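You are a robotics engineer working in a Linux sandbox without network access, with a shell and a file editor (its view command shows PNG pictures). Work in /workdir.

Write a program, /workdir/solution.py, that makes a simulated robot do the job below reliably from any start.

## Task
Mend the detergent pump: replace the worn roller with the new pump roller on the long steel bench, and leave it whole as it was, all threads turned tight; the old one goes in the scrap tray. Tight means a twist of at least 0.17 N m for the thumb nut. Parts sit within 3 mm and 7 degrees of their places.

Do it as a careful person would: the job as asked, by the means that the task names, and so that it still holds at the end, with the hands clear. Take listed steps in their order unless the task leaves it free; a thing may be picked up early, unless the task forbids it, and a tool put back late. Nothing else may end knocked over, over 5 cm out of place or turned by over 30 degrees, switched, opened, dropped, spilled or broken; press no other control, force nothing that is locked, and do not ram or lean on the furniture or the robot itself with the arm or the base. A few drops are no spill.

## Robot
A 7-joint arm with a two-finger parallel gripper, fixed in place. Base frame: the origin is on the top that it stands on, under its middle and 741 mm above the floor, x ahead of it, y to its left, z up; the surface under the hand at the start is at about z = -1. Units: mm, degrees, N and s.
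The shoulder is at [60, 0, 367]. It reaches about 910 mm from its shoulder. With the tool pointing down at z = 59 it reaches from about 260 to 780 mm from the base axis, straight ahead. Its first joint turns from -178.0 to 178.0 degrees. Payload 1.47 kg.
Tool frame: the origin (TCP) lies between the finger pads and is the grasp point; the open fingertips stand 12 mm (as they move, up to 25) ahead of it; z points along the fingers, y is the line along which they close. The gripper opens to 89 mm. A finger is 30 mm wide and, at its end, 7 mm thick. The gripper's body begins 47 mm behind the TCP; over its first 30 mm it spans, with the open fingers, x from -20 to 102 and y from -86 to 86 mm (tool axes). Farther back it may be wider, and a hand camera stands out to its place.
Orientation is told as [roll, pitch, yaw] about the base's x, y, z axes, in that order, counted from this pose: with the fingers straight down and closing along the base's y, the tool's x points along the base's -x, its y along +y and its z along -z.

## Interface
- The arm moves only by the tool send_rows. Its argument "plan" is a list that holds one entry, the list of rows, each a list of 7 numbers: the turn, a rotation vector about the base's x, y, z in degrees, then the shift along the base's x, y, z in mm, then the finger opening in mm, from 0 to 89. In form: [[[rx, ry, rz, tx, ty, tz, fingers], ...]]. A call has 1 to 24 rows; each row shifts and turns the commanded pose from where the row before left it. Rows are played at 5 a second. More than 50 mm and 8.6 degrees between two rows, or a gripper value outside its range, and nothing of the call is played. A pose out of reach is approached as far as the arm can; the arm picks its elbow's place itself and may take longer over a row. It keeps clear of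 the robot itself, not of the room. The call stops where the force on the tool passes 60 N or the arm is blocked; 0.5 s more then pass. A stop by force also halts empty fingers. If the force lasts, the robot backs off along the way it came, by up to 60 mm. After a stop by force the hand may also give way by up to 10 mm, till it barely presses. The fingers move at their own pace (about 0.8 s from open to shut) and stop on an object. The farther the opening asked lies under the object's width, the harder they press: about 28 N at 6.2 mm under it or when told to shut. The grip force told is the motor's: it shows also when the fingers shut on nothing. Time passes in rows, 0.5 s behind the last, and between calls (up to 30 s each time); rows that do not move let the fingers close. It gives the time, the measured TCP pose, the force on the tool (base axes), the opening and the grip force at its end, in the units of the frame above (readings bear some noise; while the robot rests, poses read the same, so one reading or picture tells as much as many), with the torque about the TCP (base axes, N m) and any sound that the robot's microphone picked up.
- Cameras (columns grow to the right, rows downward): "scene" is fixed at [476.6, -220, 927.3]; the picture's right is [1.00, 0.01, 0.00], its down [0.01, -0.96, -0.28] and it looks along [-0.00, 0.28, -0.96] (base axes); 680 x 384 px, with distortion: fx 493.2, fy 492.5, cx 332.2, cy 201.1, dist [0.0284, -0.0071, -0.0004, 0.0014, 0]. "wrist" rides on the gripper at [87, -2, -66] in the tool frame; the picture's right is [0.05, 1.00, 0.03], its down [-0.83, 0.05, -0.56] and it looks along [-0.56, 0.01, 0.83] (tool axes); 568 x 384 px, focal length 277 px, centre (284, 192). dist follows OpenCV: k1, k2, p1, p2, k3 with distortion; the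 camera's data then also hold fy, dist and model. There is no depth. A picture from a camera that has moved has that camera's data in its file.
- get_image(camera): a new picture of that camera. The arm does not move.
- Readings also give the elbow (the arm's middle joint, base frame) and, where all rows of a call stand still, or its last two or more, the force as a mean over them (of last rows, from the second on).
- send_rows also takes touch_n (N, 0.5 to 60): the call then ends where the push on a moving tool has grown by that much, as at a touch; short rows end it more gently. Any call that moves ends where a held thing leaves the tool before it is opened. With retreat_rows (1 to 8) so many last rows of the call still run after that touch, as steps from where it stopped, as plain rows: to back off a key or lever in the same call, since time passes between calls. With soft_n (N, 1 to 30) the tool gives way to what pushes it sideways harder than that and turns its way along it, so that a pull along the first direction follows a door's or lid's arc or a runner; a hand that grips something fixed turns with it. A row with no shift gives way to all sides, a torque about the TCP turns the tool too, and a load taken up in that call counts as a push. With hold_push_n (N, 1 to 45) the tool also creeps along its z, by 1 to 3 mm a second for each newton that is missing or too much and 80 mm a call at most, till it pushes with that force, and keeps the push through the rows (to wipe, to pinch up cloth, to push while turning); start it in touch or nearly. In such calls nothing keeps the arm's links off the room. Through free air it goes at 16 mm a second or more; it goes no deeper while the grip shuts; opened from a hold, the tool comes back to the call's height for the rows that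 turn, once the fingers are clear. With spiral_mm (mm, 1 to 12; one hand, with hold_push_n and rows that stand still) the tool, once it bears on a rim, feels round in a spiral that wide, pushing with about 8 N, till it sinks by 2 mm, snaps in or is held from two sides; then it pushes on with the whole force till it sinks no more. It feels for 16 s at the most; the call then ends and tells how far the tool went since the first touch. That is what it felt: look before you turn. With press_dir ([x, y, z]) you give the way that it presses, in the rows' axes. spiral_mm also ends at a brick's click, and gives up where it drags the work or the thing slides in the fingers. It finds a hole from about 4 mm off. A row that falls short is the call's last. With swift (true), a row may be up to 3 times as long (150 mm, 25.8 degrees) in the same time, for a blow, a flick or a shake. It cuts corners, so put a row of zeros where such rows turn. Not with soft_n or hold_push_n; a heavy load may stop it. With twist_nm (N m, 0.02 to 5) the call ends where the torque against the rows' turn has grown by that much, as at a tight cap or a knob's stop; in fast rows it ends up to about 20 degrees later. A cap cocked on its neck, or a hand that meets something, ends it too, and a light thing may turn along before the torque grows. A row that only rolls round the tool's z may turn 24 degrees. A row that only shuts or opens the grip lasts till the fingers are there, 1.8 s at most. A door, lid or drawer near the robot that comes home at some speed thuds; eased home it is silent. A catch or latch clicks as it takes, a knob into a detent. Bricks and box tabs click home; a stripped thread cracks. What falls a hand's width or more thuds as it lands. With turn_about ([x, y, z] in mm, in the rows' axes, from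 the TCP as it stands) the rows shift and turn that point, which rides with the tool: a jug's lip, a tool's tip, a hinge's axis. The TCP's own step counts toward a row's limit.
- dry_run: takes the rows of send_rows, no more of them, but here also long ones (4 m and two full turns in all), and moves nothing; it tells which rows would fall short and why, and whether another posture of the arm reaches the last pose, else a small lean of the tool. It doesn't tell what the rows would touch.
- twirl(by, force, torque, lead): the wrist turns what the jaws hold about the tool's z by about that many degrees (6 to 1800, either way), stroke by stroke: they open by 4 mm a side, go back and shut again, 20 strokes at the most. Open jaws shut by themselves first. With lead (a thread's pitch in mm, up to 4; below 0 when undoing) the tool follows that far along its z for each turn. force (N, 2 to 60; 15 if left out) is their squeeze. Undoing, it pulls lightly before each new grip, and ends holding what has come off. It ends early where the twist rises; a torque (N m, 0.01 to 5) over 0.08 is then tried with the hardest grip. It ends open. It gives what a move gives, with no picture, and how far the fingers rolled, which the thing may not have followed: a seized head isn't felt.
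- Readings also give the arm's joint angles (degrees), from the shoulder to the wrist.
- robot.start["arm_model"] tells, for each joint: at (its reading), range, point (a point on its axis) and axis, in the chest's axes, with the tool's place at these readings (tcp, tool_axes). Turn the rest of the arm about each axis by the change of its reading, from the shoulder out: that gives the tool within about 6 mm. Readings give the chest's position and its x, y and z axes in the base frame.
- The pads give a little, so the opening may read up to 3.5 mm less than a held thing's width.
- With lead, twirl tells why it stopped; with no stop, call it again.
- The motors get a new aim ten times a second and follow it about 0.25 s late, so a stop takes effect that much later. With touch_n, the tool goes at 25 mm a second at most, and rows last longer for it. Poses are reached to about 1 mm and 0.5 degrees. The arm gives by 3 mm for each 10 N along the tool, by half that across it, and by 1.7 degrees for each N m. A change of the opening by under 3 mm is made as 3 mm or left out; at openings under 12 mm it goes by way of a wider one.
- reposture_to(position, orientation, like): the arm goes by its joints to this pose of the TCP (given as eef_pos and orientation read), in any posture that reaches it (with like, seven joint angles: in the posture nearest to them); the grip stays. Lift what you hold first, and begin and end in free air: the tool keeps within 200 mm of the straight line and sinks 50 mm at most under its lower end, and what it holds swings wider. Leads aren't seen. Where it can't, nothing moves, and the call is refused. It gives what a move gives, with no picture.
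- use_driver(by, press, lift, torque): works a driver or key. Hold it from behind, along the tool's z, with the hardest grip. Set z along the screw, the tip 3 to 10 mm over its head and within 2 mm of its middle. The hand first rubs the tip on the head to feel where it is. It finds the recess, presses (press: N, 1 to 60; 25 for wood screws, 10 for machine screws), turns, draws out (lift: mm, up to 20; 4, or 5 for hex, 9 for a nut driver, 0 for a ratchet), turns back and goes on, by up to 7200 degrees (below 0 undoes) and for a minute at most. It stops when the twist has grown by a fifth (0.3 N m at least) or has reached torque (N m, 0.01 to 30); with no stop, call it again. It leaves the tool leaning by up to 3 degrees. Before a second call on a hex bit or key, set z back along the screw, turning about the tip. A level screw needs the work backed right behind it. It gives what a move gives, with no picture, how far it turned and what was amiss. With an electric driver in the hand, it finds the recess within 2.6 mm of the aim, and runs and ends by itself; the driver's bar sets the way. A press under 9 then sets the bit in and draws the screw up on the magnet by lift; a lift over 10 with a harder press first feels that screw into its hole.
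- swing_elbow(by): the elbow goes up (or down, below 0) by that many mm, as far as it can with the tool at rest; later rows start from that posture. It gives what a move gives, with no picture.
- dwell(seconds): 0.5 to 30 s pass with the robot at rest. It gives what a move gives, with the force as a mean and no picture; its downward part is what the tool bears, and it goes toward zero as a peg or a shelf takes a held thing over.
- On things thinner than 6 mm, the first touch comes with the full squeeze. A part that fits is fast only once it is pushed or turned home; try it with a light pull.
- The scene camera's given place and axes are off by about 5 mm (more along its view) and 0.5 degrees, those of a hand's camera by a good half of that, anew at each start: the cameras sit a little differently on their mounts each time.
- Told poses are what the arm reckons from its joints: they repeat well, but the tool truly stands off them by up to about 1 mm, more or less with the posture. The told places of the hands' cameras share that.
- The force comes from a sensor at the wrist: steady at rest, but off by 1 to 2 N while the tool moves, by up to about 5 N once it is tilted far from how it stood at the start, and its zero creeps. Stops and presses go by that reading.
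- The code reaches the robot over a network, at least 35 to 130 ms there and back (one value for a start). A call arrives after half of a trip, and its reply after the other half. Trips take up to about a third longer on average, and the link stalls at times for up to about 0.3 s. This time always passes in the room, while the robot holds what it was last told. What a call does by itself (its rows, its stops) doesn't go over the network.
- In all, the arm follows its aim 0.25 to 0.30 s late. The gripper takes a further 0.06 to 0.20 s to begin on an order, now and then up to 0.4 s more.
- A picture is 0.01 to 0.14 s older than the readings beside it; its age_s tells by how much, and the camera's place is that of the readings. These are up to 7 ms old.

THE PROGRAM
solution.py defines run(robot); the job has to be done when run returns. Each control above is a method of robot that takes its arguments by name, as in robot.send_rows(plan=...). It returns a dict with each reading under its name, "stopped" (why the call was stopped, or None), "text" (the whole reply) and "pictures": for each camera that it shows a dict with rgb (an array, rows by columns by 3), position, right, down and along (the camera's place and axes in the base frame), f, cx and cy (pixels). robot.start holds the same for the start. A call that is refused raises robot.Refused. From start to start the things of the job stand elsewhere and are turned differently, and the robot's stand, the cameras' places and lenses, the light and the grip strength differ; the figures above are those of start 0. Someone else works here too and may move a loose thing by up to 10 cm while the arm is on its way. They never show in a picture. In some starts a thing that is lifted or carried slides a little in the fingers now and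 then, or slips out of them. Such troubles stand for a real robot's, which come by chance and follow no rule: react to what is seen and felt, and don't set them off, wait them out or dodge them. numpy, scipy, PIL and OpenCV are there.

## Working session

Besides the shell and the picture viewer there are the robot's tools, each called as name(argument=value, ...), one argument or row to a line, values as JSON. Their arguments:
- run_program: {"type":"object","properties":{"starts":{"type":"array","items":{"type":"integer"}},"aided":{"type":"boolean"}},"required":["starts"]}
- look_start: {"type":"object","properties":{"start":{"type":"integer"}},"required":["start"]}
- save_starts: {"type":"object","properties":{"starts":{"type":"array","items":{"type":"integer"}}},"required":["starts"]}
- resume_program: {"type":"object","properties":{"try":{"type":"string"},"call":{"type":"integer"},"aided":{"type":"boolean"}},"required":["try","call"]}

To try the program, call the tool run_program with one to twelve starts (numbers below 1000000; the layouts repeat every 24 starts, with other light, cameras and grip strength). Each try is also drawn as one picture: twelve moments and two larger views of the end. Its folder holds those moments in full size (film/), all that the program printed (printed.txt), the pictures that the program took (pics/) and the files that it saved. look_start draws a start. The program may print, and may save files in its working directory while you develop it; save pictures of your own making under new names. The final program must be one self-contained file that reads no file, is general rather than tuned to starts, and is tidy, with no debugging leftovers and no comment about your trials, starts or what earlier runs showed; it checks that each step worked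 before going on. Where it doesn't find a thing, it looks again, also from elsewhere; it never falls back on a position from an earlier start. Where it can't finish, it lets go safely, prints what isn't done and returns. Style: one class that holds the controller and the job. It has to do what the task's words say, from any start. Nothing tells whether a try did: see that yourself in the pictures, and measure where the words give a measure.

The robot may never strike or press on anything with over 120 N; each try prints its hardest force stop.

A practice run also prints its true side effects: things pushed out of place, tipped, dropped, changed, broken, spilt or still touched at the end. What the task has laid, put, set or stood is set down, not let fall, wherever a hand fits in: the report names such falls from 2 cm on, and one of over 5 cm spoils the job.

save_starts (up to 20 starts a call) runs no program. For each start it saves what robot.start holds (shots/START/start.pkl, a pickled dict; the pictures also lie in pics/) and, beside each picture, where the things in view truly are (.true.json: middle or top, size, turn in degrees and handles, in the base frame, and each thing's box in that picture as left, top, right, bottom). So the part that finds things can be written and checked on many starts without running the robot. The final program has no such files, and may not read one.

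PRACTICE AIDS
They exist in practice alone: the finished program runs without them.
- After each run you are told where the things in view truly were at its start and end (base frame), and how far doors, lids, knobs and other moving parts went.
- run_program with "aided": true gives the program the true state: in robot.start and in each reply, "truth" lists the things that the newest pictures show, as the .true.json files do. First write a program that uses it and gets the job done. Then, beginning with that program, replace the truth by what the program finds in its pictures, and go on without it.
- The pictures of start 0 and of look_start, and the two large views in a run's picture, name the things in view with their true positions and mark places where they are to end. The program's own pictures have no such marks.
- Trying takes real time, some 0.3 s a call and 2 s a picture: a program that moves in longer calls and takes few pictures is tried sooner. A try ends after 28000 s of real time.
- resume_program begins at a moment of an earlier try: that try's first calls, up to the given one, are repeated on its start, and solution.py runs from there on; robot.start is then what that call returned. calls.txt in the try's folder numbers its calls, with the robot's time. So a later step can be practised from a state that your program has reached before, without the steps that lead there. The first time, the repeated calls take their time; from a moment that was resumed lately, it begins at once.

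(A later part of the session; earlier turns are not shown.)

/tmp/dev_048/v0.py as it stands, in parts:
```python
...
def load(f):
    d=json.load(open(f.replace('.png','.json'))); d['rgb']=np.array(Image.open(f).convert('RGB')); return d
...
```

run_program(
  starts=[144000,144002,144003,144004,144005,144007,144010,144013,144014,144017,144018,144021],
)

```text
start 144000: the program ran to its end; ended at 954 s after 575 calls; force stops 0; side effects: none; picture: runs/060_start144000/film.png
truly, at the start (base frame, mm): pump roller middle [280.0, 119.0, 10.0], turned 138.0 degrees; pump roller middle [493.0, 58.0, 56.0], turned -22.0 degrees; pump roller middle [487.0, 97.0, 56.0], turned -22.0 degrees; roller retainer middle [481.0, 81.0, 76.0], turned -22.0 degrees; pump cover middle [479.0, 76.0, 75.0], turned -22.0 degrees; thumb nut middle [424.0, 98.0, 102.0], turned 1.0 degrees; thumb nut middle [534.0, 54.0, 102.0], turned 7.0 degrees; worn roller middle [456.0, 73.0, 56.0], turned -22.0 degrees; scrap tray top [629.0, 10.0, 3.0], turned -10.0 degrees; leaflet middle [541.0, 307.0, 131.0], turned -14.0 degrees; draw lever middle [210.0, 385.0, 31.0], turned 19.0 degrees; draw lever middle [241.0, 302.0, 31.0], turned -4.0 degrees; leaflet middle [136.0, 548.0, 131.0], turned -14.0 degrees; ice cream tap middle [76.0, 299.0, 71.0], turned -14.0 degrees; pivot pin middle [280.0, 246.0, 5.0], turned -104.0 degrees; draw lever middle [202.0, 217.0, 31.0], turned -11.0 degrees
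truly, at the end (base frame, mm): pump roller middle [455.0, 72.0, 56.0], turned 148.0 degrees; pump roller middle [493.0, 57.0, 56.0], turned -22.0 degrees; pump roller middle [487.0, 96.0, 56.0], turned -22.0 degrees; roller retainer middle [481.0, 80.0, 76.0], turned -22.0 degrees; pump cover middle [478.0, 74.0, 75.0], turned -22.0 degrees; thumb nut middle [423.0, 97.0, 101.0], turned -101.0 degrees; thumb nut middle [533.0, 53.0, 101.0], turned -71.0 degrees; worn roller middle [630.0, 9.0, 14.0], turned 0.0 degrees; scrap tray top [629.0, 10.0, 3.0], turned -10.0 degrees; detergent pump middle [474.0, 65.0, 49.0], turned -22.0 degrees; scrap tray middle [629.0, 10.0, 13.0], turned -10.0 degrees; leaflet middle [541.0, 307.0, 131.0], turned -14.0 degrees; pizza box left back ear middle [742.0, 20.0, 0.0], turned to 0.0 degrees (shut 90.0, open 0.0); pizza box left side middle [716.0, -85.0, 0.0], turned to 0.0 degrees (shut 90.0, open 0.0); pizza box left lid wing middle [775.0, 121.0, 0.0], turned to 0.0 degrees (shut 90.0, open 0.0); pizza box left front ear middle [691.0, -191.0, 0.0], turned to 0.0 degrees (shut 90.0, open 0.0)
truly, parts that move: pizza box left back ear turns from 90 (shut) to 0 (open) degrees: 0 at the start, 0 to 0 on the way, 0 at the end; pizza box left side turns from 90 (shut) to 0 (open) degrees: 0 at the start, 0 to 0 on the way, 0 at the end; pizza box left front ear turns from 90 (shut) to 0 (open) degrees: 0 at the start, 0 to 0 on the way, 0 at the end; pizza box left lid wing turns from 90 (shut) to 0 (open) degrees: 0 at the start, 0 to 0 on the way, 0 at the end; pizza box lid turns from 90 (shut) to 0 (open) degrees: 0 at the start, 0 to 0 on the way, 0 at the end; pizza box front wall turns from 90 (shut) to 0 (open) degrees: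 -0 at the start, -0 to -0 on the way, -0 at the end; pizza box back wall turns from 90 (shut) to 0 (open) degrees: -0 at the start, -0 to -0 on the way, -0 at the end; pizza box wall top turns from 90 (shut) to 0 (open) degrees: 0 at the start, 0 to 0 on the way, 0 at the end

start 144002: the program ran to its end; ended at 758 s after 491 calls; force stops 0; side effects: none; picture: runs/060_start144002/film.png
truly, at the start (base frame, mm): pump roller middle [247.0, -476.0, 58.0], turned -73.0 degrees; pump roller middle [259.0, -515.0, 58.0], turned -73.0 degrees; pump roller middle [194.0, -405.0, 10.0], turned 38.0 degrees; roller retainer middle [270.0, -490.0, 78.0], turned -73.0 degrees; pump cover middle [264.0, -492.0, 77.0], turned -73.0 degrees; thumb nut middle [246.0, -433.0, 105.0], turned 148.0 degrees; thumb nut middle [282.0, -551.0, 104.0], turned -73.0 degrees; scrap tray top [239.0, -670.0, 2.0], turned -90.0 degrees; draw lever middle [439.0, -217.0, 30.0], turned -103.0 degrees; draw lever middle [376.0, -198.0, 30.0], turned -80.0 degrees; leaflet middle [576.0, -30.0, 131.0], turned -85.0 degrees; ice cream tap middle [320.0, -51.0, 69.0], turned -85.0 degrees; leaflet middle [474.0, -490.0, 131.0], turned -85.0 degrees; pivot pin middle [334.0, -261.0, 5.0], turned -175.0 degrees; draw lever middle [246.0, -217.0, 30.0], turned -90.0 degrees; detergent pump middle [254.0, -495.0, 50.0], turned -73.0 degrees
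truly, at the end (base frame, mm): pump roller middle [248.0, -476.0, 58.0], turned -74.0 degrees; pump roller middle [259.0, -515.0, 58.0], turned -74.0 degrees; pump roller middle [288.0, -486.0, 58.0], turned 57.0 degrees; roller retainer middle [271.0, -491.0, 78.0], turned -74.0 degrees; pump cover middle [265.0, -493.0, 77.0], turned -74.0 degrees; thumb nut middle [248.0, -433.0, 104.0], turned -96.0 degrees; thumb nut middle [282.0, -551.0, 104.0], turned -53.0 degrees; worn roller middle [240.0, -671.0, 14.0], turned -76.0 degrees; scrap tray top [239.0, -670.0, 2.0], turned -90.0 degrees; detergent pump middle [255.0, -495.0, 50.0], turned -74.0 degrees; leaflet middle [474.0, -490.0, 131.0], turned -85.0 degrees; scrap tray middle [239.0, -670.0, 12.0], turned -90.0 degrees; tumbler middle [36.0, -590.0, 44.0], turned 105.0 degrees; pizza box left back ear middle [264.0, -771.0, 0.0], turned to 0.0 degrees (shut 90.0, open 0.0); pizza box left lid wing middle [371.0, -771.0, 0.0], turned to 0.0 degrees (shut 90.0, open 0.0); pizza box left side middle [157.0, -779.0, 0.0], turned to 0.0 degrees (shut 90.0, open 0.0)
truly, parts that move: pizza box left back ear turns from 90 (shut) to 0 (open) degrees: 0 at the start, 0 to 0 on the way, 0 at the end; pizza box left lid wing turns from 90 (shut) to 0 (open) degrees: 0 at the start, 0 to 0 on the way, 0 at the end; pizza box left side turns from 90 (shut) to 0 (open) degrees: 0 at the start, 0 to 0 on the way, 0 at the end; pizza box left front ear turns from 90 (shut) to 0 (open) degrees: 0 at the start, 0 to 0 on the way, 0 at the end; pizza box lid turns from 90 (shut) to 0 (open) degrees: 0 at the start, 0 to 0 on the way, 0 at the end; pizza box back wall turns from 90 (shut) to 0 (open) degrees: -0 at the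 start, -0 to -0 on the way, -0 at the end

start 144003: the program ran to its end; ended at 757 s after 476 calls; force stops 0; side effects: none; picture: runs/060_start144003/film.png
truly, at the start (base frame, mm): pump roller middle [154.0, 572.0, 57.0], turned 46.0 degrees; pump roller middle [240.0, 428.0, 10.0], turned 179.0 degrees; pump roller middle [143.0, 612.0, 57.0], turned 46.0 degrees; roller retainer middle [156.0, 599.0, 78.0], turned 46.0 degrees; pump cover middle [160.0, 595.0, 77.0], turned 46.0 degrees; thumb nut middle [117.0, 551.0, 105.0], turned -94.0 degrees; thumb nut middle [203.0, 639.0, 105.0], turned 108.0 degrees; worn roller middle [183.0, 602.0, 57.0], turned 46.0 degrees; scrap tray top [246.0, 731.0, 2.0], turned -171.0 degrees
truly, at the end (base frame, mm): pump roller middle [154.0, 572.0, 57.0], turned 46.0 degrees; pump roller middle [184.0, 601.0, 57.0], turned -171.0 degrees; pump roller middle [143.0, 612.0, 57.0], turned 46.0 degrees; roller retainer middle [156.0, 599.0, 78.0], turned 46.0 degrees; pump cover middle [160.0, 596.0, 77.0], turned 46.0 degrees; thumb nut middle [117.0, 551.0, 104.0], turned 110.0 degrees; thumb nut middle [203.0, 639.0, 104.0], turned 68.0 degrees; worn roller middle [248.0, 730.0, 14.0], turned 85.0 degrees; scrap tray top [247.0, 731.0, 2.0], turned -171.0 degrees; detergent pump middle [168.0, 587.0, 50.0], turned 46.0 degrees; leaflet middle [-3.0, 707.0, 130.0], turned 55.0 degrees; scrap tray middle [247.0, 731.0, 12.0], turned -171.0 degrees; pizza box left back ear middle [338.0, 790.0, -1.0], turned to 0.0 degrees (shut 90.0, open 0.0); pizza box left lid wing middle [255.0, 858.0, -1.0], turned to 0.0 degrees (shut 90.0, open 0.0); pizza box left side middle [426.0, 728.0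, -1.0], turned to 0.0 degrees (shut 90.0, open 0.0); pivot pin middle [-41.0, 442.0, 4.0], turned -35.0 degrees
truly, parts that move: pizza box left front ear turns from 90 (shut) to 0 (open) degrees: 0 at the start, 0 to 0 on the way, 0 at the end; pizza box left side turns from 90 (shut) to 0 (open) degrees: 0 at the start, 0 to 0 on the way, 0 at the end; pizza box left back ear turns from 90 (shut) to 0 (open) degrees: 0 at the start, 0 to 0 on the way, 0 at the end; pizza box left lid wing turns from 90 (shut) to 0 (open) degrees: 0 at the start, 0 to 0 on the way, 0 at the end; pizza box back wall turns from 90 (shut) to 0 (open) degrees: -0 at the start, -0 to -0 on the way, -0 at the end; pizza box lid turns from 90 (shut) to 0 (open) degrees: 0 at the start, 0 to 0 on the way, 0 at the end

start 144004: the program ran to its end; ended at 873 s after 541 calls; force stops 0; side effects: none; picture: runs/060_start144004/film.png
truly, at the start (base frame, mm): pump roller middle [107.0, 446.0, 49.0], turned 73.0 degrees; pump roller middle [54.0, 285.0, 4.0], turned 69.0 degrees; pump roller middle [80.0, 474.0, 49.0], turned 73.0 degrees; roller retainer middle [96.0, 470.0, 68.0], turned 73.0 degrees; pump cover middle [102.0, 468.0, 67.0], turned 73.0 degrees; thumb nut middle [85.0, 413.0, 92.0], turned 73.0 degrees; thumb nut middle [118.0, 523.0, 94.0], turned -76.0 degrees; worn roller middle [118.0, 483.0, 49.0], turned 73.0 degrees; scrap tray top [147.0, 603.0, -3.0], turned -127.0 degrees; leaflet middle [-98.0, 595.0, 125.0], turned 56.0 degrees; pivot pin middle [-131.0, 328.0, 0.0], turned -34.0 degrees; draw lever middle [-188.0, 280.0, 25.0], turned 64.0 degrees; draw lever middle [-114.0, 234.0, 25.0], turned 47.0 degrees; draw lever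 middle [-268.0, 328.0, 25.0], turned 69.0 degrees; detergent pump middle [111.0, 465.0, 41.0], turned 73.0 degrees; ice cream tap middle [-260.0, 162.0, 57.0], turned 62.0 degrees
truly, at the end (base frame, mm): pump roller middle [107.0, 447.0, 49.0], turned 73.0 degrees; pump roller middle [118.0, 483.0, 49.0], turned -10.0 degrees; pump roller middle [81.0, 475.0, 49.0], turned 73.0 degrees; roller retainer middle [96.0, 470.0, 68.0], turned 73.0 degrees; pump cover middle [102.0, 467.0, 67.0], turned 73.0 degrees; thumb nut middle [85.0, 413.0, 92.0], turned 130.0 degrees; thumb nut middle [119.0, 523.0, 92.0], turned -49.0 degrees; worn roller middle [148.0, 603.0, 8.0], turned 72.0 degrees; scrap tray top [147.0, 603.0, -3.0], turned -127.0 degrees; carbon cartridge middle [257.0, 388.0, 106.0], turned -75.0 degrees; detergent pump middle [112.0, 465.0, 41.0], turned 73.0 degrees; leaflet middle [-98.0, 595.0, 125.0], turned 56.0 degrees; scrap tray middle [147.0, 603.0, 7.0], turned -127.0 degrees; pizza box left back ear middle [241.0, 684.0, -6.0], turned to 0.0 degrees (shut 90.0, open 0.0); pizza box left lid wing middle [157.0, 750.0, -6.0], turned to 0.0 degrees (shut 90.0, open 0.0); pizza box left side middle [330.0, 624.0, -6.0], turned to 0.0 degrees (shut 90.0, open 0.0)
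truly, parts that move: pizza box left back ear turns from 90 (shut) to 0 (open) degrees: 0 at the start, 0 to 0 on the way, 0 at the end; pizza box left side turns from 90 (shut) to 0 (open) degrees: 0 at the start, 0 to 0 on the way, 0 at the end; pizza box left front ear turns from 90 (shut) to 0 (open) degrees: 0 at the start, 0 to 0 on the way, 0 at the end; pizza box left lid wing turns from 90 (shut) to 0 (open) degrees: 0 at the start, 0 to 0 on the way, 0 at the end; pizza box back wall turns from 90 (shut) to 0 (open) degrees: -0 at the start, -0 to -0 on the way, -0 at the end; pizza box lid turns from 90 (shut) to 0 (open) degrees: 0 at the start, 0 to 0 on the way, 0 at the end

start 144005: the program ran to its end; ended at 899 s after 542 calls; force stops 0; side effects: none; picture: runs/060_start144005/film.png
truly, at the start (base frame, mm): pump roller middle [299.0, -552.0, 51.0], turned -73.0 degrees; pump roller middle [311.0, -591.0, 51.0], turned -73.0 degrees; pump roller middle [236.0, -408.0, 3.0], turned 74.0 degrees; roller retainer middle [322.0, -566.0, 71.0], turned -73.0 degrees; pump cover middle [316.0, -568.0, 70.0], turned -73.0 degrees; thumb nut middle [299.0, -509.0, 99.0], turned -128.0 degrees; thumb nut middle [334.0, -627.0, 98.0], turned -73.0 degrees; worn roller middle [339.0, -561.0, 51.0], turned -73.0 degrees; scrap tray top [261.0, -721.0, -5.0], turned -96.0 degrees; kitchen roll middle [45.0, -432.0, 106.0], turned -136.0 degrees; pivot pin middle [327.0, -312.0, -2.0], turned -171.0 degrees; draw lever middle [268.0, -272.0, 23.0], turned -78.0 degrees; detergent pump middle [306.0, -571.0, 43.0], turned -73.0 degrees; draw lever middle [361.0, -245.0, 23.0], turned -59.0 degrees; leaflet middle [513.0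, -526.0, 124.0], turned -78.0 degrees; draw lever middle [428.0, -225.0, 23.0], turned -54.0 degrees
truly, at the end (base frame, mm): pump roller middle [299.0, -552.0, 51.0], turned -74.0 degrees; pump roller middle [311.0, -592.0, 51.0], turned -74.0 degrees; pump roller middle [340.0, -562.0, 51.0], turned 31.0 degrees; roller retainer middle [323.0, -567.0, 71.0], turned -74.0 degrees; pump cover middle [316.0, -569.0, 70.0], turned -74.0 degrees; thumb nut middle [300.0, -509.0, 98.0], turned 146.0 degrees; thumb nut middle [334.0, -628.0, 98.0], turned -61.0 degrees; worn roller middle [261.0, -721.0, 7.0], turned -85.0 degrees; scrap tray top [261.0, -721.0, -5.0], turned -96.0 degrees; detergent pump middle [306.0, -571.0, 43.0], turned -74.0 degrees; leaflet middle [513.0, -526.0, 124.0], turned -78.0 degrees; scrap tray middle [261.0, -721.0, 5.0], turned -96.0 degrees; dish soap bottle middle [34.0, -595.0, 121.0], turned -59.0 degrees; kitchen roll middle [45.0, -432.0, 106.0], turned -136.0 degrees; pizza box left back ear middle [341.0, -831.0, -7.0], turned to 0.0 degrees (shut 90.0, open 0.0); pizza box left lid wing middle [447.0, -817.0, -7.0], turned to 0.0 degrees (shut 90.0, open 0.0)
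truly, parts that move: pizza box left back ear turns from 90 (shut) to 0 (open) degrees: 0 at the start, 0 to 0 on the way, 0 at the end; pizza box left lid wing turns from 90 (shut) to 0 (open) degrees: 0 at the start, 0 to 0 on the way, 0 at the end; pizza box left side turns from 90 (shut) to 0 (open) degrees: 0 at the start, 0 to 0 on the way, 0 at the end; pizza box left front ear turns from 90 (shut) to 0 (open) degrees: 0 at the start, 0 to 0 on the way, 0 at the end

start 144007: the program ran to its end; ended at 789 s after 497 calls; force stops 0; side effects: none; picture: runs/060_start144007/film.png
truly, at the start (base frame, mm): pump roller middle [516.0, -336.0, 49.0], turned -65.0 degrees; pump roller middle [288.0, -305.0, 3.0], turned 138.0 degrees; pump roller middle [556.0, -340.0, 49.0], turned -65.0 degrees; roller retainer middle [540.0, -347.0, 69.0], turned -65.0 degrees; pump cover middle [535.0, -350.0, 68.0], turned -65.0 degrees; thumb nut middle [509.0, -295.0, 96.0], turned 138.0 degrees; thumb nut middle [560.0, -404.0, 96.0], turned -168.0 degrees; worn roller middle [533.0, -373.0, 49.0], turned -65.0 degrees; scrap tray top [624.0, -483.0, -5.0], turned 54.0 degrees; detergent pump middle [525.0, -354.0, 42.0], turned -65.0 degrees; draw lever middle [390.0, -108.0, 23.0], turned -68.0 degrees; pivot pin middle [470.0, -104.0, -2.0], turned -137.0 degrees
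truly, at the end (base frame, mm): pump roller middle [513.0, -335.0, 49.0], turned -66.0 degrees; pump roller middle [529.0, -372.0, 49.0], turned 110.0 degrees; pump roller middle [553.0, -339.0, 49.0], turned -67.0 degrees; roller retainer middle [537.0, -346.0, 69.0], turned -66.0 degrees; pump cover middle [531.0, -348.0, 68.0], turned -66.0 degrees; thumb nut middle [507.0, -294.0, 95.0], turned -98.0 degrees; thumb nut middle [555.0, -404.0, 95.0], turned -63.0 degrees; worn roller middle [630.0, -487.0, 7.0], turned -33.0 degrees; scrap tray top [624.0, -483.0, -5.0], turned 54.0 degrees; detergent pump middle [522.0, -353.0, 42.0], turned -66.0 degrees; scrap tray middle [624.0, -483.0, 5.0], turned 54.0 degrees; leaflet middle [712.0, -210.0, 124.0], turned -49.0 degrees; pizza box left back ear middle [711.0, -560.0, -8.0], turned to 0.0 degrees (shut 90.0, open 0.0); pizza box left side middle [630.0, -631.0, -8.0], turned to 0.0 degrees (shut 90.0, open 0.0); pizza box left lid wing middle [797.0, -497.0, -8.0], turned to 0.0 degrees (shut 90.0, open 0.0); pivot pin middle [470.0, -104.0, -2.0], turned -137.0 degrees
truly, parts that move: pizza box left back ear turns from 90 (shut) to 0 (open) degrees: 0 at the start, 0 to 0 on the way, 0 at the end; pizza box left side turns from 90 (shut) to 0 (open) degrees: 0 at the start, 0 to 0 on the way, 0 at the end; pizza box left lid wing turns from 90 (shut) to 0 (open) degrees: 0 at the start, 0 to 0 on the way, 0 at the end; pizza box left front ear turns from 90 (shut) to 0 (open) degrees: 0 at the start, 0 to 0 on the way, 0 at the end; pizza box back wall turns from 90 (shut) to 0 (open) degrees: -0 at the start, -0 to -0 on the way, -0 at the end

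start 144010: the program ran to its end; ended at 528 s after 353 calls; force stops 0; side effects: none; picture: runs/060_start144010/film.png
truly, at the start (base frame, mm): pump roller middle [212.0, 457.0, 50.0], turned 50.0 degrees; pump roller middle [198.0, 496.0, 50.0], turned 50.0 degrees; roller retainer middle [211.0, 485.0, 70.0], turned 50.0 degrees; pump cover middle [216.0, 481.0, 69.0], turned 50.0 degrees; thumb nut middle [177.0, 434.0, 98.0], turned -33.0 degrees; thumb nut middle [255.0, 528.0, 98.0], turned 34.0 degrees; worn roller middle [238.0, 489.0, 50.0], turned 50.0 degrees; scrap tray top [262.0, 625.0, -6.0], turned 71.0 degrees; carbon cartridge middle [298.0, 283.0, 103.0], turned -17.0 degrees; detergent pump middle [224.0, 474.0, 42.0], turned 50.0 degrees; pizza box left front ear middle [538.0, 534.0, -8.0], turned to 0.0 degrees (shut 90.0, open 0.0); pizza box left side middle [457.0, 608.0, -8.0], turned to 0.0 degrees (shut 90.0, open 0.0); scrap tray middle [262.0, 625.0, 4.0], turned 71.0 degrees; pizza box left back ear middle [378.0, 680.0, -8.0], turned to 0.0 degrees (shut 90.0, open 0.0); pizza box front wall middle [607.0, 610.0, -8.0], turned to -0.0 degrees (shut 90.0, open 0.0); pizza box wall top middle [623.0, 595.0, -8.0], turned to 0.0 degrees (shut 90.0, open 0.0)
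truly, at the end (base frame, mm): pump roller middle [212.0, 457.0, 50.0], turned 49.0 degrees; pump roller middle [239.0, 489.0, 50.0], turned 88.0 degrees; pump roller middle [198.0, 496.0, 50.0], turned 49.0 degrees; roller retainer middle [205.0, 483.0, 70.0], turned 63.0 degrees; pump cover middle [368.0, 408.0, 26.0], turned 49.0 degrees; thumb nut middle [72.0, 440.0, 0.0], turned 85.0 degrees; thumb nut middle [353.0, 537.0, 0.0], turned 150.0 degrees; worn roller middle [262.0, 624.0, 6.0], turned 72.0 degrees; scrap tray top [262.0, 625.0, -6.0], turned 71.0 degrees; carbon cartridge middle [298.0, 283.0, 103.0], turned -17.0 degrees; detergent pump middle [225.0, 473.0, 42.0], turned 49.0 degrees; leaflet middle [30.0, 644.0, 123.0], turned 47.0 degrees; scrap tray middle [262.0, 625.0, 4.0], turned 71.0 degrees; pivot pin middle [-31.0, 375.0, -3.0], turned -40.0 degrees; pizza box left back ear middle [378.0, 680.0, -8.0], turned to 0.0 degrees (shut 90.0, open 0.0); draw lever middle [-15.0, 291.0, 22.0], turned 77.0 degrees
truly, parts that move: pizza box left front ear turns from 90 (shut) to 0 (open) degrees: 0 at the start, 0 to 0 on the way, 0 at the end; pizza box left side turns from 90 (shut) to 0 (open) degrees: 0 at the start, 0 to 0 on the way, 0 at the end; pizza box left back ear turns from 90 (shut) to 0 (open) degrees: 0 at the start, 0 to 0 on the way, 0 at the end; pizza box front wall turns from 90 (shut) to 0 (open) degrees: -0 at the start, -0 to -0 on the way, -0 at the end; pizza box wall top turns from 90 (shut) to 0 (open) degrees: 0 at the start, 0 to 0 on the way, 0 at the end; pizza box left lid wing turns from 90 (shut) to 0 (open) degrees: 0 at the start, 0 to 0 on the way, 0 at the end; pizza box back wall turns from 90 (shut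) to 0 (open) degrees: -0 at the start, -0 to -0 on the way, -0 at the end; pizza box lid turns from 90 (shut) to 0 (open) degrees: 0 at the start, 0 to 0 on the way, 0 at the end
Stopped, as the pump could not be made out. Not done: refit the retainer, refit the cover, fasten the second thumb nut, fasten the first thumb nut.

start 144013: the program ran to its end; ended at 898 s after 547 calls; force stops 0; side effects: none; picture: runs/060_start144013/film.png
truly, at the start (base frame, mm): pump roller middle [220.0, 470.0, 48.0], turned 52.0 degrees; pump roller middle [152.0, 293.0, 4.0], turned -73.0 degrees; pump roller middle [206.0, 506.0, 48.0], turned 52.0 degrees; roller retainer middle [219.0, 496.0, 67.0], turned 52.0 degrees; pump cover middle [223.0, 492.0, 66.0], turned 52.0 degrees; thumb nut middle [188.0, 447.0, 93.0], turned -22.0 degrees; thumb nut middle [259.0, 538.0, 92.0], turned 52.0 degrees; worn roller middle [244.0, 501.0, 48.0], turned 52.0 degrees; scrap tray top [302.0, 624.0, -3.0], turned 40.0 degrees; leaflet middle [62.0, 663.0, 125.0], turned 44.0 degrees; pivot pin middle [-53.0, 433.0, -1.0], turned -44.0 degrees; draw lever middle [-79.0, 377.0, 25.0], turned 44.0 degrees; draw lever middle [-148.0, 438.0, 25.0], turned 24.0 degrees; draw lever middle [-40.0, 325.0, 25.0], turned 39.0 degrees; detergent pump middle [231.0, 486.0, 41.0], turned 52.0 degrees; ice cream tap middle [-186.0, 279.0, 60.0], turned 45.0 degrees
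truly, at the end (base frame, mm): pump roller middle [222.0, 470.0, 48.0], turned 51.0 degrees; pump roller middle [246.0, 500.0, 48.0], turned -104.0 degrees; pump roller middle [208.0, 506.0, 48.0], turned 51.0 degrees; roller retainer middle [221.0, 495.0, 67.0], turned 51.0 degrees; pump cover middle [225.0, 491.0, 66.0], turned 51.0 degrees; thumb nut middle [189.0, 447.0, 92.0], turned 84.0 degrees; thumb nut middle [261.0, 536.0, 92.0], turned 93.0 degrees; worn roller middle [303.0, 625.0, 8.0], turned 49.0 degrees; scrap tray top [302.0, 624.0, -3.0], turned 40.0 degrees; detergent pump middle [233.0, 485.0, 41.0], turned 51.0 degrees; carbon cartridge middle [336.0, 306.0, 106.0], turned -121.0 degrees; leaflet middle [62.0, 663.0, 125.0], turned 44.0 degrees; scrap tray middle [302.0, 624.0, 7.0], turned 40.0 degrees; pizza box left back ear middle [412.0, 677.0, -6.0], turned to 0.0 degrees (shut 90.0, open 0.0); pizza box left side middle [486.0, 599.0, -6.0], turned to 0.0 degrees (shut 90.0, open 0.0); pizza box left lid wing middle [344.0, 760.0, -6.0], turned to 0.0 degrees (shut 90.0, open 0.0)
truly, parts that move: pizza box left back ear turns from 90 (shut) to 0 (open) degrees: 0 at the start, 0 to 0 on the way, 0 at the end; pizza box left side turns from 90 (shut) to 0 (open) degrees: 0 at the start, 0 to 0 on the way, 0 at the end; pizza box left front ear turns from 90 (shut) to 0 (open) degrees: 0 at the start, 0 to 0 on the way, 0 at the end; pizza box left lid wing turns from 90 (shut) to 0 (open) degrees: 0 at the start, 0 to 0 on the way, 0 at the end; pizza box back wall turns from 90 (shut) to 0 (open) degrees: -0 at the start, -0 to -0 on the way, -0 at the end; pizza box lid turns from 90 (shut) to 0 (open) degrees: 0 at the start, 0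 to 0 on the way, 0 at the end

start 144014: the program ran to its end; ended at 741 s after 508 calls; force stops 0; side effects: none; picture: runs/060_start144014/film.png
truly, at the start (base frame, mm): pump roller middle [262.0, 386.0, 48.0], turned 19.0 degrees; pump roller middle [299.0, 399.0, 48.0], turned 19.0 degrees; pump roller middle [171.0, 305.0, 4.0], turned 52.0 degrees; roller retainer middle [275.0, 408.0, 68.0], turned 19.0 degrees; pump cover middle [277.0, 403.0, 67.0], turned 19.0 degrees; thumb nut middle [222.0, 384.0, 93.0], turned -52.0 degrees; thumb nut middle [332.0, 422.0, 94.0], turned 117.0 degrees; worn roller middle [269.0, 424.0, 48.0], turned 19.0 degrees; scrap tray top [408.0, 498.0, -4.0], turned 37.0 degrees; carbon cartridge middle [452.0, 287.0, 105.0], turned -82.0 degrees; soda crystals tub middle [341.0, 155.0, 48.0], turned -66.0 degrees; pizza box left front ear middle [636.0, 363.0, -6.0], turned to 0.0 degrees (shut 90.0, open 0.0); detergent pump middle [280.0, 393.0, 41.0], turned 19.0 degrees; pizza box left side middle [577.0, 455.0, -6.0], turned to 0.0 degrees (shut 90.0, open 0.0)
truly, at the end (base frame, mm): pump roller middle [262.0, 386.0, 48.0], turned 18.0 degrees; pump roller middle [299.0, 398.0, 48.0], turned 18.0 degrees; pump roller middle [270.0, 424.0, 48.0], turned 123.0 degrees; roller retainer middle [275.0, 408.0, 68.0], turned 18.0 degrees; pump cover middle [276.0, 402.0, 67.0], turned 19.0 degrees; thumb nut middle [222.0, 384.0, 92.0], turned -6.0 degrees; thumb nut middle [332.0, 422.0, 92.0], turned -77.0 degrees; worn roller middle [408.0, 499.0, 8.0], turned 55.0 degrees; scrap tray top [408.0, 498.0, -4.0], turned 37.0 degrees; carbon cartridge middle [452.0, 287.0, 105.0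], turned -82.0 degrees; detergent pump middle [280.0, 393.0, 41.0], turned 19.0 degrees; leaflet middle [174.0, 601.0, 125.0], turned 32.0 degrees; scrap tray middle [408.0, 498.0, 6.0], turned 37.0 degrees; soda crystals tub middle [341.0, 155.0, 48.0], turned -66.0 degrees; pizza box left back ear middle [520.0, 546.0, -6.0], turned to 0.0 degrees (shut 90.0, open 0.0); pizza box left side middle [577.0, 455.0, -6.0], turned to 0.0 degrees (shut 90.0, open 0.0)
truly, parts that move: pizza box left front ear turns from 90 (shut) to 0 (open) degrees: 0 at the start, 0 to 0 on the way, 0 at the end; pizza box left side turns from 90 (shut) to 0 (open) degrees: 0 at the start, 0 to 0 on the way, 0 at the end; pizza box left back ear turns from 90 (shut) to 0 (open) degrees: 0 at the start, 0 to 0 on the way, 0 at the end; pizza box left lid wing turns from 90 (shut) to 0 (open) degrees: 0 at the start, 0 to 0 on the way, 0 at the end; pizza box back wall turns from 90 (shut) to 0 (open) degrees: -0 at the start, -0 to -0 on the way, -0 at the end

start 144017: the program ran to its end; ended at 859 s after 524 calls; force stops 0; side effects: none; picture: runs/060_start144017/film.png
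truly, at the start (base frame, mm): pump roller middle [245.0, 473.0, 56.0], turned 56.0 degrees; pump roller middle [268.0, 507.0, 56.0], turned 56.0 degrees; pump roller middle [397.0, 473.0, 9.0], turned -102.0 degrees; roller retainer middle [242.0, 500.0, 76.0], turned 56.0 degrees; pump cover middle [247.0, 496.0, 75.0], turned 56.0 degrees; thumb nut middle [212.0, 446.0, 103.0], turned 121.0 degrees; thumb nut middle [281.0, 547.0, 102.0], turned 56.0 degrees; worn roller middle [227.0, 510.0, 56.0], turned 56.0 degrees; scrap tray top [327.0, 634.0, 1.0], turned 35.0 degrees; dish soap bottle middle [279.0, 242.0, 127.0], turned 69.0 degrees; carbon cartridge middle [401.0, 341.0, 110.0], turned -23.0 degrees; sediment cartridge middle [524.0, 443.0, 110.0], turned -77.0 degrees; detergent pump middle [255.0, 490.0, 48.0], turned 56.0 degrees; draw lever middle [-14.0, 322.0, 29.0], turned 31.0 degrees; pivot pin middle [-9.0, 418.0, 4.0], turned -46.0 degrees
truly, at the end (base frame, mm): pump roller middle [245.0, 468.0, 56.0], turned 55.0 degrees; pump roller middle [268.0, 502.0, 56.0], turned 55.0 degrees; pump roller middle [227.0, 505.0, 56.0], turned -92.0 degrees; roller retainer middle [242.0, 495.0, 76.0], turned 55.0 degrees; pump cover middle [247.0, 491.0, 75.0], turned 55.0 degrees; thumb nut middle [212.0, 442.0, 102.0], turned 32.0 degrees; thumb nut middle [281.0, 542.0, 102.0], turned 132.0 degrees; worn roller middle [327.0, 634.0, 13.0], turned 47.0 degrees; scrap tray top [327.0, 635.0, 1.0], turned 35.0 degrees; detergent pump middle [255.0, 485.0, 48.0], turned 55.0 degrees; carbon cartridge middle [401.0, 341.0, 110.0], turned -23.0 degrees; scrap tray middle [327.0, 635.0, 11.0], turned 35.0 degrees; leaflet middle [80.0, 672.0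, 130.0], turned 44.0 degrees; sediment cartridge middle [524.0, 443.0, 110.0], turned -77.0 degrees; dish soap bottle middle [279.0, 242.0, 127.0], turned 69.0 degrees; pizza box left back ear middle [430.0, 687.0, -1.0], turned to 0.0 degrees (shut 90.0, open 0.0)
truly, parts that move: pizza box left front ear turns from 90 (shut) to 0 (open) degrees: 0 at the start, 0 to 0 on the way, 0 at the end; pizza box left side turns from 90 (shut) to 0 (open) degrees: 0 at the start, 0 to 0 on the way, 0 at the end; pizza box left back ear turns from 90 (shut) to 0 (open) degrees: 0 at the start, 0 to 0 on the way, 0 at the end; pizza box left lid wing turns from 90 (shut) to 0 (open) degrees: 0 at the start, 0 to 0 on the way, 0 at the end; pizza box back wall turns from 90 (shut) to 0 (open) degrees: -0 at the start, -0 to -0 on the way, -0 at the end; pizza box lid turns from 90 (shut) to 0 (open) degrees: 0 at the start, 0 to 0 on the way, 0 at the end

start 144018: the program ran to its end; ended at 882 s after 541 calls; force stops 0; side effects: none; picture: runs/060_start144018/film.png
truly, at the start (base frame, mm): pump roller middle [479.0, -375.0, 52.0], turned -65.0 degrees; pump roller middle [496.0, -412.0, 52.0], turned -65.0 degrees; pump roller middle [360.0, -308.0, 4.0], turned -121.0 degrees; roller retainer middle [504.0, -386.0, 72.0], turned -65.0 degrees; pump cover middle [498.0, -389.0, 71.0], turned -65.0 degrees; thumb nut middle [473.0, -333.0, 100.0], turned 163.0 degrees; thumb nut middle [524.0, -445.0, 100.0], turned 177.0 degrees; worn roller middle [520.0, -379.0, 52.0], turned -65.0 degrees; scrap tray top [593.0, -536.0, -4.0], turned 179.0 degrees; sanitiser bottle middle [234.0, -390.0, 127.0], turned 1.0 degrees; kitchen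 roll middle [328.0, -552.0, 107.0], turned 157.0 degrees
truly, at the end (base frame, mm): pump roller middle [479.0, -375.0, 52.0], turned -65.0 degrees; pump roller middle [496.0, -413.0, 52.0], turned -65.0 degrees; pump roller middle [520.0, -379.0, 52.0], turned -121.0 degrees; roller retainer middle [504.0, -386.0, 72.0], turned -65.0 degrees; pump cover middle [498.0, -389.0, 71.0], turned -65.0 degrees; thumb nut middle [472.0, -333.0, 98.0], turned -169.0 degrees; thumb nut middle [524.0, -445.0, 98.0], turned -93.0 degrees; worn roller middle [598.0, -541.0, 8.0], turned -12.0 degrees; scrap tray top [597.0, -536.0, -4.0], turned -177.0 degrees; kitchen roll middle [328.0, -552.0, 107.0], turned 157.0 degrees; detergent pump middle [488.0, -394.0, 44.0], turned -65.0 degrees; scrap tray middle [597.0, -536.0, 6.0], turned -177.0 degrees; leaflet middle [712.0, -251.0, 125.0], turned -55.0 degrees; sanitiser bottle middle [234.0, -390.0, 127.0], turned 1.0 degrees; pizza box left back ear middle [651.0, -617.0, -6.0], turned to 0.0 degrees (shut 90.0, open 0.0); pizza box left side middle [563.0, -679.0, -6.0], turned to 0.0 degrees (shut 90.0, open 0.0)
truly, parts that move: pizza box left back ear turns from 90 (shut) to 0 (open) degrees: 0 at the start, 0 to 0 on the way, 0 at the end; pizza box left side turns from 90 (shut) to 0 (open) degrees: 0 at the start, 0 to 0 on the way, 0 at the end; pizza box left lid wing turns from 90 (shut) to 0 (open) degrees: 0 at the start, 0 to 0 on the way, 0 at the end; pizza box lid turns from 90 (shut) to 0 (open) degrees: 0 at the start, 0 to 0 on the way, 0 at the end; pizza box left front ear turns from 90 (shut) to 0 (open) degrees: 0 at the start, 0 to 0 on the way, 0 at the end; pizza box back wall turns from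 90 (shut) to 0 (open) degrees: -0 at the start, -0 to -0 on the way, -0 at the end

start 144021: the program ran to its end; ended at 872 s after 530 calls; force stops 0; side effects: none; picture: runs/060_start144021/film.png
truly, at the start (base frame, mm): pump roller middle [136.0, 292.0, 10.0], turned -85.0 degrees; pump roller middle [185.0, 480.0, 55.0], turned 46.0 degrees; pump roller middle [146.0, 490.0, 55.0], turned 46.0 degrees; roller retainer middle [159.0, 478.0, 75.0], turned 46.0 degrees; pump cover middle [163.0, 474.0, 74.0], turned 46.0 degrees; thumb nut middle [122.0, 431.0, 100.0], turned 46.0 degrees; thumb nut middle [204.0, 517.0, 100.0], turned 46.0 degrees; worn roller middle [157.0, 452.0, 55.0], turned 46.0 degrees; scrap tray top [296.0, 551.0, 2.0], turned -104.0 degrees; leaflet middle [6.0, 602.0, 131.0], turned 50.0 degrees; draw lever middle [-148.0, 336.0, 30.0], turned 59.0 degrees; pivot pin middle [-97.0, 365.0, 5.0], turned -37.0 degrees; draw lever middle [-217.0, 396.0, 30.0], turned 34.0 degrees; draw lever middle [-85.0, 286.0, 30.0], turned 56.0 degrees; ice cream tap middle [-250.0, 219.0, 66.0], turned 55.0 degrees; detergent pump middle [170.0, 467.0, 48.0], turned 46.0 degrees
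truly, at the end (base frame, mm): pump roller middle [157.0, 450.0, 55.0], turned -86.0 degrees; pump roller middle [185.0, 479.0, 55.0], turned 46.0 degrees; pump roller middle [147.0, 489.0, 55.0], turned 46.0 degrees; roller retainer middle [159.0, 477.0, 75.0], turned 46.0 degrees; pump cover middle [162.0, 473.0, 74.0], turned 46.0 degrees; thumb nut middle [121.0, 430.0, 100.0], turned 73.0 degrees; thumb nut middle [204.0, 515.0, 100.0], turned 76.0 degrees; worn roller middle [297.0, 552.0, 14.0], turned 67.0 degrees; scrap tray top [296.0, 551.0, 2.0], turned -104.0 degrees; carbon cartridge middle [306.0, 353.0, 111.0], turned 157.0 degrees; detergent pump middle [170.0, 465.0, 48.0], turned 46.0 degrees; leaflet middle [6.0, 602.0, 131.0], turned 50.0 degrees; scrap tray middle [296.0, 551.0, 12.0], turned -104.0 degrees; pizza box left back ear middle [326.0, 675.0, 0.0], turned to 0.0 degrees (shut 90.0, open 0.0); pizza box left side middle [407.0, 604.0, 0.0], turned to 0.0 degrees (shut 90.0, open 0.0); pizza box left lid wing middle [252.0, 751.0, 0.0], turned to 0.0 degrees (shut 90.0, open 0.0)
truly, parts that move: pizza box left back ear turns from 90 (shut) to 0 (open) degrees: 0 at the start, 0 to 0 on the way, 0 at the end; pizza box left side turns from 90 (shut) to 0 (open) degrees: 0 at the start, 0 to 0 on the way, 0 at the end; pizza box left front ear turns from 90 (shut) to 0 (open) degrees: 0 at the start, 0 to 0 on the way, 0 at the end; pizza box left lid wing turns from 90 (shut) to 0 (open) degrees: 0 at the start, 0 to 0 on the way, 0 at the end; pizza box back wall turns from 90 (shut) to 0 (open) degrees: -0 at the start, -0 to -0 on the way, -0 at the end; pizza box front wall turns from 90 (shut) to 0 (open) degrees: -0 at the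 start, -0 to -0 on the way, -0 at the end; pizza box wall top turns from 90 (shut) to 0 (open) degrees: 0 at the start, 0 to 0 on the way, 0 at the end; pizza box lid turns from 90 (shut) to 0 (open) degrees: 0 at the start, 0 to 0 on the way, 0 at the end
```

View /workdir/runs/060_start144010/film.png

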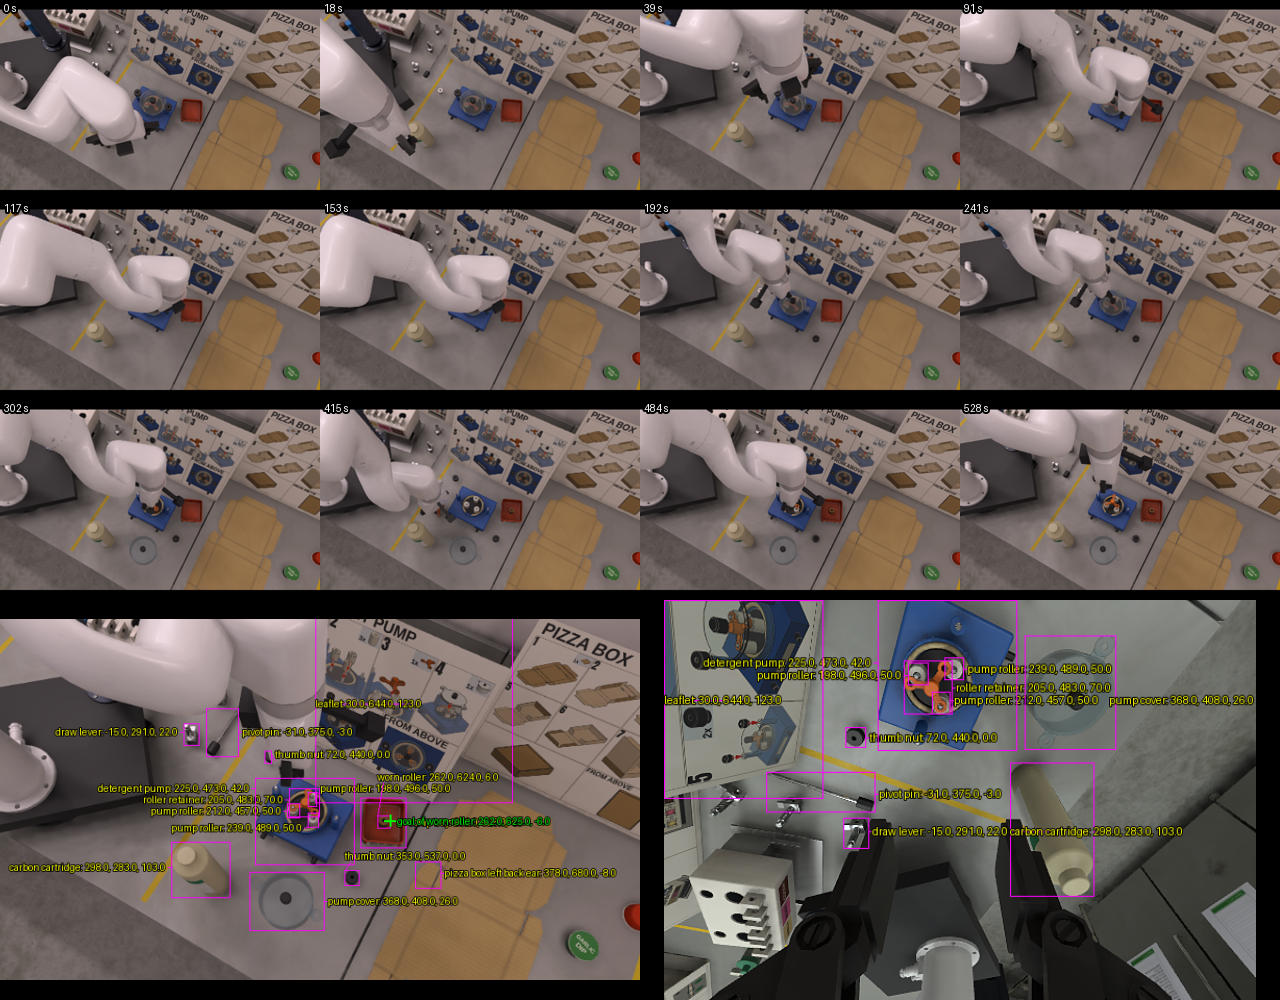

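View /workdir/runs/060_start144021/film.png

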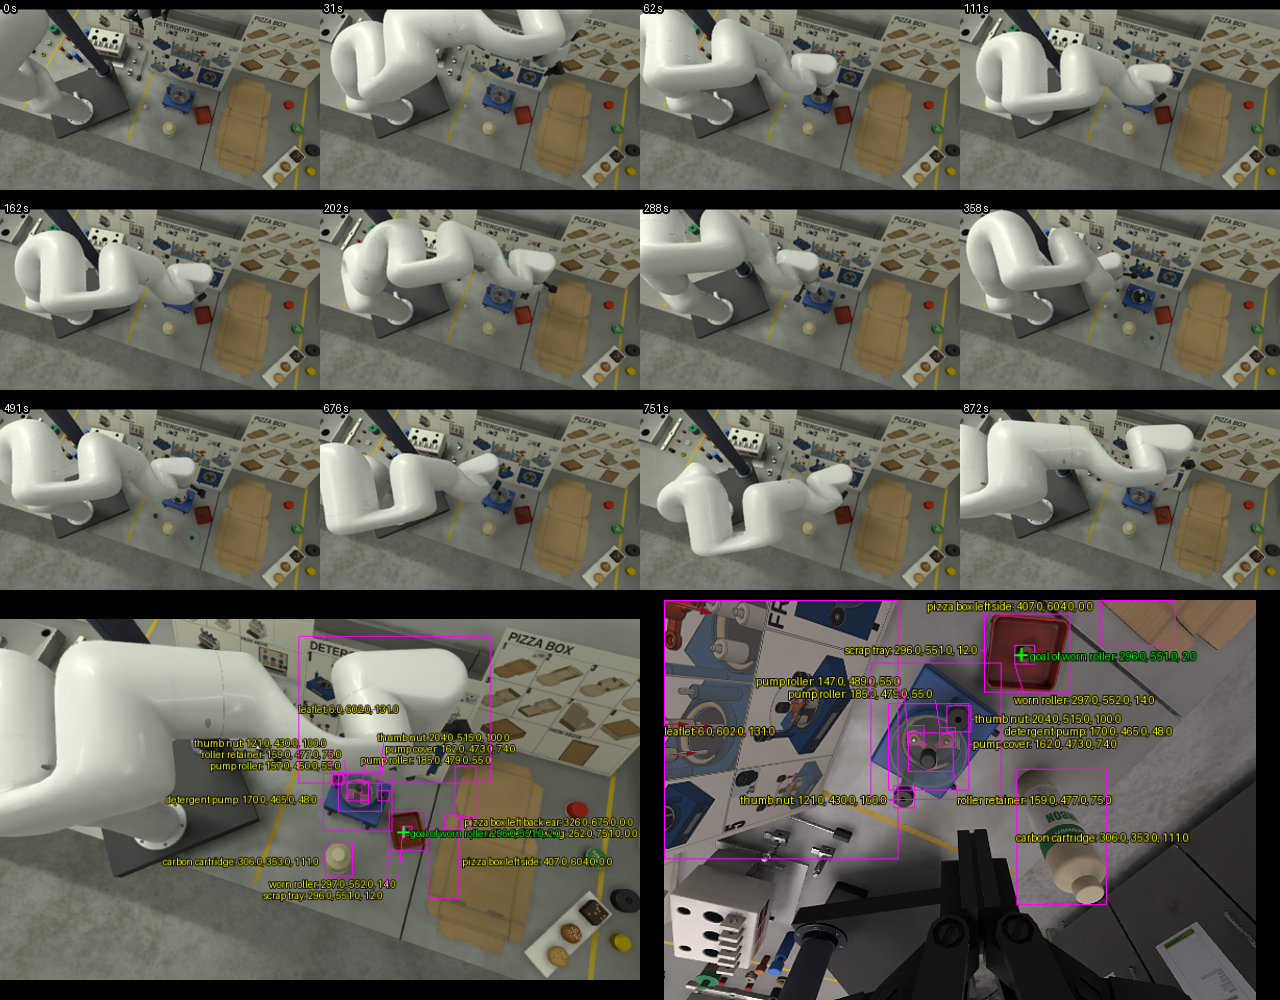

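```bash
cd /workdir; cat dev/p7_pump.py; python3 - <<'EOF'
import glob,json,numpy as np
fs=sorted(glob.glob('/workdir/runs/060_start144010/pics/*wrist.json'),key=lambda f:int(f.split('/')[-1].split('_')[0]))
for f in fs[14:]:
    d=json.load(open(f)); r=d['right']; print(f.split('/')[-1][:3],np.round(d['position']).astype(int).tolist(),round(np.degrees(np.arctan2(r[1],r[0]))+90),end=' | ')
EOF
```

```text
    # ------------------------------------------------------------ the pump

    def on_pump(self, point):
        return self.origin + self.scale * rz(self.yaw) @ np.asarray(point, float)

    def pump_models(self):
        """Outlines of the pump and of the parts that show on it now."""
        models = [base_outline]
        models += [moved(nut_outline, nut.seat + nut.proud * UP) for nut in self.nuts if nut.where == "pump"]
        if self.cover.where == "pump":
            return models + [moved(knob_outline, self.cover.seat)]
        if self.retainer.where == "pump":
            return models + [posts_outline, moved(retainer_outline, self.retainer.seat)]
        seats = [pin_place(angle, ROLLER_TOP) for angle in PIN_ANGLES]
        return models + [posts_outline] + [moved(roller_outline, seat) for seat in seats
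                                           if "pump" in (self.worn.where, self.new.where)
                                           or apart(seat, self.worn.seat) > 1]

    def fit_pump(self, view, spans=(6, 4, 2, 2)):
        """Fits the pump near where it was: how well the picture bears it out, its origin, yaw and size."""
        def scene(x):
            return [(view, np.vstack([placed(model, view, x[:3], rz(x[3]), x[4]) for model in models]))]

        if self.held:
            view = hide(view, [np.vstack([rim(self.held_top() - drop * UP, self.held.radius + 1, LIGHT, 0)[:, :3]
                                          for drop in (0, min(self.held.height, ROLLER_HEIGHT))])])
        models, known = self.pump_models(), self.room is not None
        spread = [10, 10, 0.01, 5, 1e-4] if known else [10, 10, 5, 5, 0.03]
        x, (share,) = fit(scene, [*self.origin, self.yaw, self.scale], spread, spans)
        log('pump', share, x[:2], x[3])
        return share, x[:3], x[3], x[4]

    def follow_pump(self, view):
        share, *pose = max(self.fit_pump(view), self.fit_pump(view, (20, 14, 8, 4, 2, 2)), key=lambda found: found[0])
        if share > 0.45:
            self.origin, self.yaw, self.scale = pose
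        return share > 0.45

    def calibrate(self, views, spans, knob_top=None):
        """Fits the closed pump's place and size and the hand camera's mounting error."""
        def scene(x):
            models = [base_outline, moved(knob_outline, self.cover.seat),
                      *(moved(nut_outline, nut.seat + proud * UP) for nut, proud in zip(self.nuts, x[5:7]))]
            return [(view, placed(model, view, x[:3] - x[4] * KNOB_TOP * UP, rz(x[3]), x[4]))
                    for view in (corrected(v, x[7:]) for v in views) for model in models]

        guess = np.array([*self.on_pump(KNOB_TOP * UP), self.yaw, self.scale, 0.7, 0.7, *self.fix])
        prior = np.array([*guess[:2], BENCH_GUESS + KNOB_TOP, self.yaw, 1.0, 0.7, 0.7, *np.zeros(6)])
        spread = np.array([10, 10, 6, 5, 0.03, 0.8, 0.8, 2, 2, 4, 0.3, 0.3, 0.3])
        if knob_top is not None:
            guess[7:10] += views[0]["axes"] @ UP * (knob_top - guess[2])
            guess[2], prior[2], spread[2] = knob_top, knob_top, 0.01
        x, shares = fit(scene, guess, spread, spans, prior)
        log('views', np.reshape(shares, (len(views), -1)).mean(1))
        if np.mean(shares) < 0.57:
            raise RuntimeError("the pictures of the pump do not agree")
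        self.origin, self.yaw, self.scale, self.fix = x[:3] - x[4] * KNOB_TOP * UP, x[3], x[4], x[7:]
        self.nuts[0].proud, self.nuts[1].proud = x[5:7]
        log('closed', float(np.mean(shares)), self.origin, self.yaw, str(round(self.scale, 4)), self.fix, x[5:7])

    def spot_pump(self, place):
        """Looks at a place from above; true if the pump is there."""
        self.fly(place, azimuth(place))
        view, before, trials = self.look(), (self.origin, self.yaw), []
        for _, origin, yaw in pump_candidates(view, self.aim, 330)[:2]:
            for flip in (0, 180):
                self.origin = origin if before[0] is None else np.append(origin[:2], before[0][2])
                self.yaw = yaw + flip
                trials.append(self.fit_pump(view, (10, 8, 5, 3, 2)))
        self.origin, self.yaw = before
        share, *pose = max(trials, key=lambda trial: trial[0], default=(0,))
        if share > 0.5:
            self.origin, self.yaw, self.scale = pose
        return share > 0.5

    def find_pump(self):
        for swing in (0, 40, 80, -40, -80):
            places = [origin for _, origin, _ in pump_candidates(self.overview(), (0, 0), 800)[:2]]
            if any(self.spot_pump(place) for place in places + [rz(swing) @ [600, 0, 0]]):
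                return
        raise RuntimeError("the pump was not found")

    def survey(self):
        """Measures the pump from all sides and by touch, and maps what stands around it."""
        self.jaws, self.room = 89.0, None
        self.find_pump()
        far, near, middle = [], [], self.on_pump([0, -60, 0])
        for turn, distance in ((-20, 0), (-70, 20), (-135, 40), (-130, 170), (-95, 160), (-55, 170), (-15, 150),
                               (25, 160), (65, 150), (105, 130), (135, 150), (125, -20), (70, -20)):
            heading = azimuth(middle) + turn
            self.fly(middle + rz(heading) @ [distance, 0, 0], heading, SURVEY_HEIGHT)
            far.append(self.look())
        self.calibrate(far[::2], (24, 16, 12, 8, 6, 4, 2))
        self.map_bench(far)
        above = self.on_pump((NUT_TOP + 45) * UP)
        for heading in np.linspace(*self.free_arc(above), 4)[::-1]:
            self.travel(above, heading)
            near.append(self.look())
        self.calibrate(near + far[::4], (6, 4, 2))
        self.jaws = 0.0
        self.go(self.on_pump(KNOB_TOP * UP) + 42 * UP, self.yaw)
        if not self.lower(34, 2.5, 1.5):
            raise RuntimeError("the cover's knob was not felt where it was seen")
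        knob_top = self.position[2] - fingertip(0)
        self.rise(self.aim[2] + 30)
        self.calibrate(near + far[::4], (3, 2, 2), knob_top)
        far = [corrected(view, self.fix) for view in far]
        self.see_tray(far, self.origin)
        self.see_part(self.new, far, self.origin, 330)
        self.first_views = far
        self.share_bench()
        np.savez_compressed('map.npz', h=self.heights, yaw=self.yaw)
051 [225, 492, 465] 136 | 056 [136, 455, 218] 202 | 060 [185, 558, 218] 117 | 063 [292, 518, 218] 31 | 067 [258, 408, 218] -55 | 076 [312, 589, 211] 52 | 127 [175, 508, 196] 199 | 140 [235, 494, 211] 52 | 183 [98, 403, 196] 207 | 195 [274, 540, 206] 51 | 202 [274, 541, 180] 51 | 215 [275, 540, 196] 51 | 223 [274, 540, 158] 51 | 236 [251, 512, 208] 51 | 240 [297, 547, 196] 51 | 248 [297, 548, 138] 51 | 253 [346, 622, 259] 4 | 264 [346, 622, 259] 3 | 269 [47, 320, 116] 221 | 277 [46, 321, 90] 221 | 282 [297, 548, 212] 51 | 290 [297, 549, 167] 51 | 298 [296, 549, 195] 51 | 302 [259, 381, 112] 31 | 310 [259, 381, 86] 31 | 315 [275, 540, 208] 50 | 322 [276, 540, 164] 50 | 325 [276, 540, 164] 50 | 333 [268, 541, 196] 51 | 339 [274, 541, 196] 51 | 344 [257, 543, 400] 72 | 348 [274, 541, 196] 51 | 353 [257, 542, 399] 72 | 358 [274, 541, 196] 51 | 363 [257, 543, 399] 72 | 367 [274, 541, 196] 51 | 372 [257, 542, 400] 72 | 377 [274, 541, 196] 51 | 382 [257, 543, 399] 72 | 386 [275, 541, 196] 51 | 391 [257, 542, 399] 72 | 
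```

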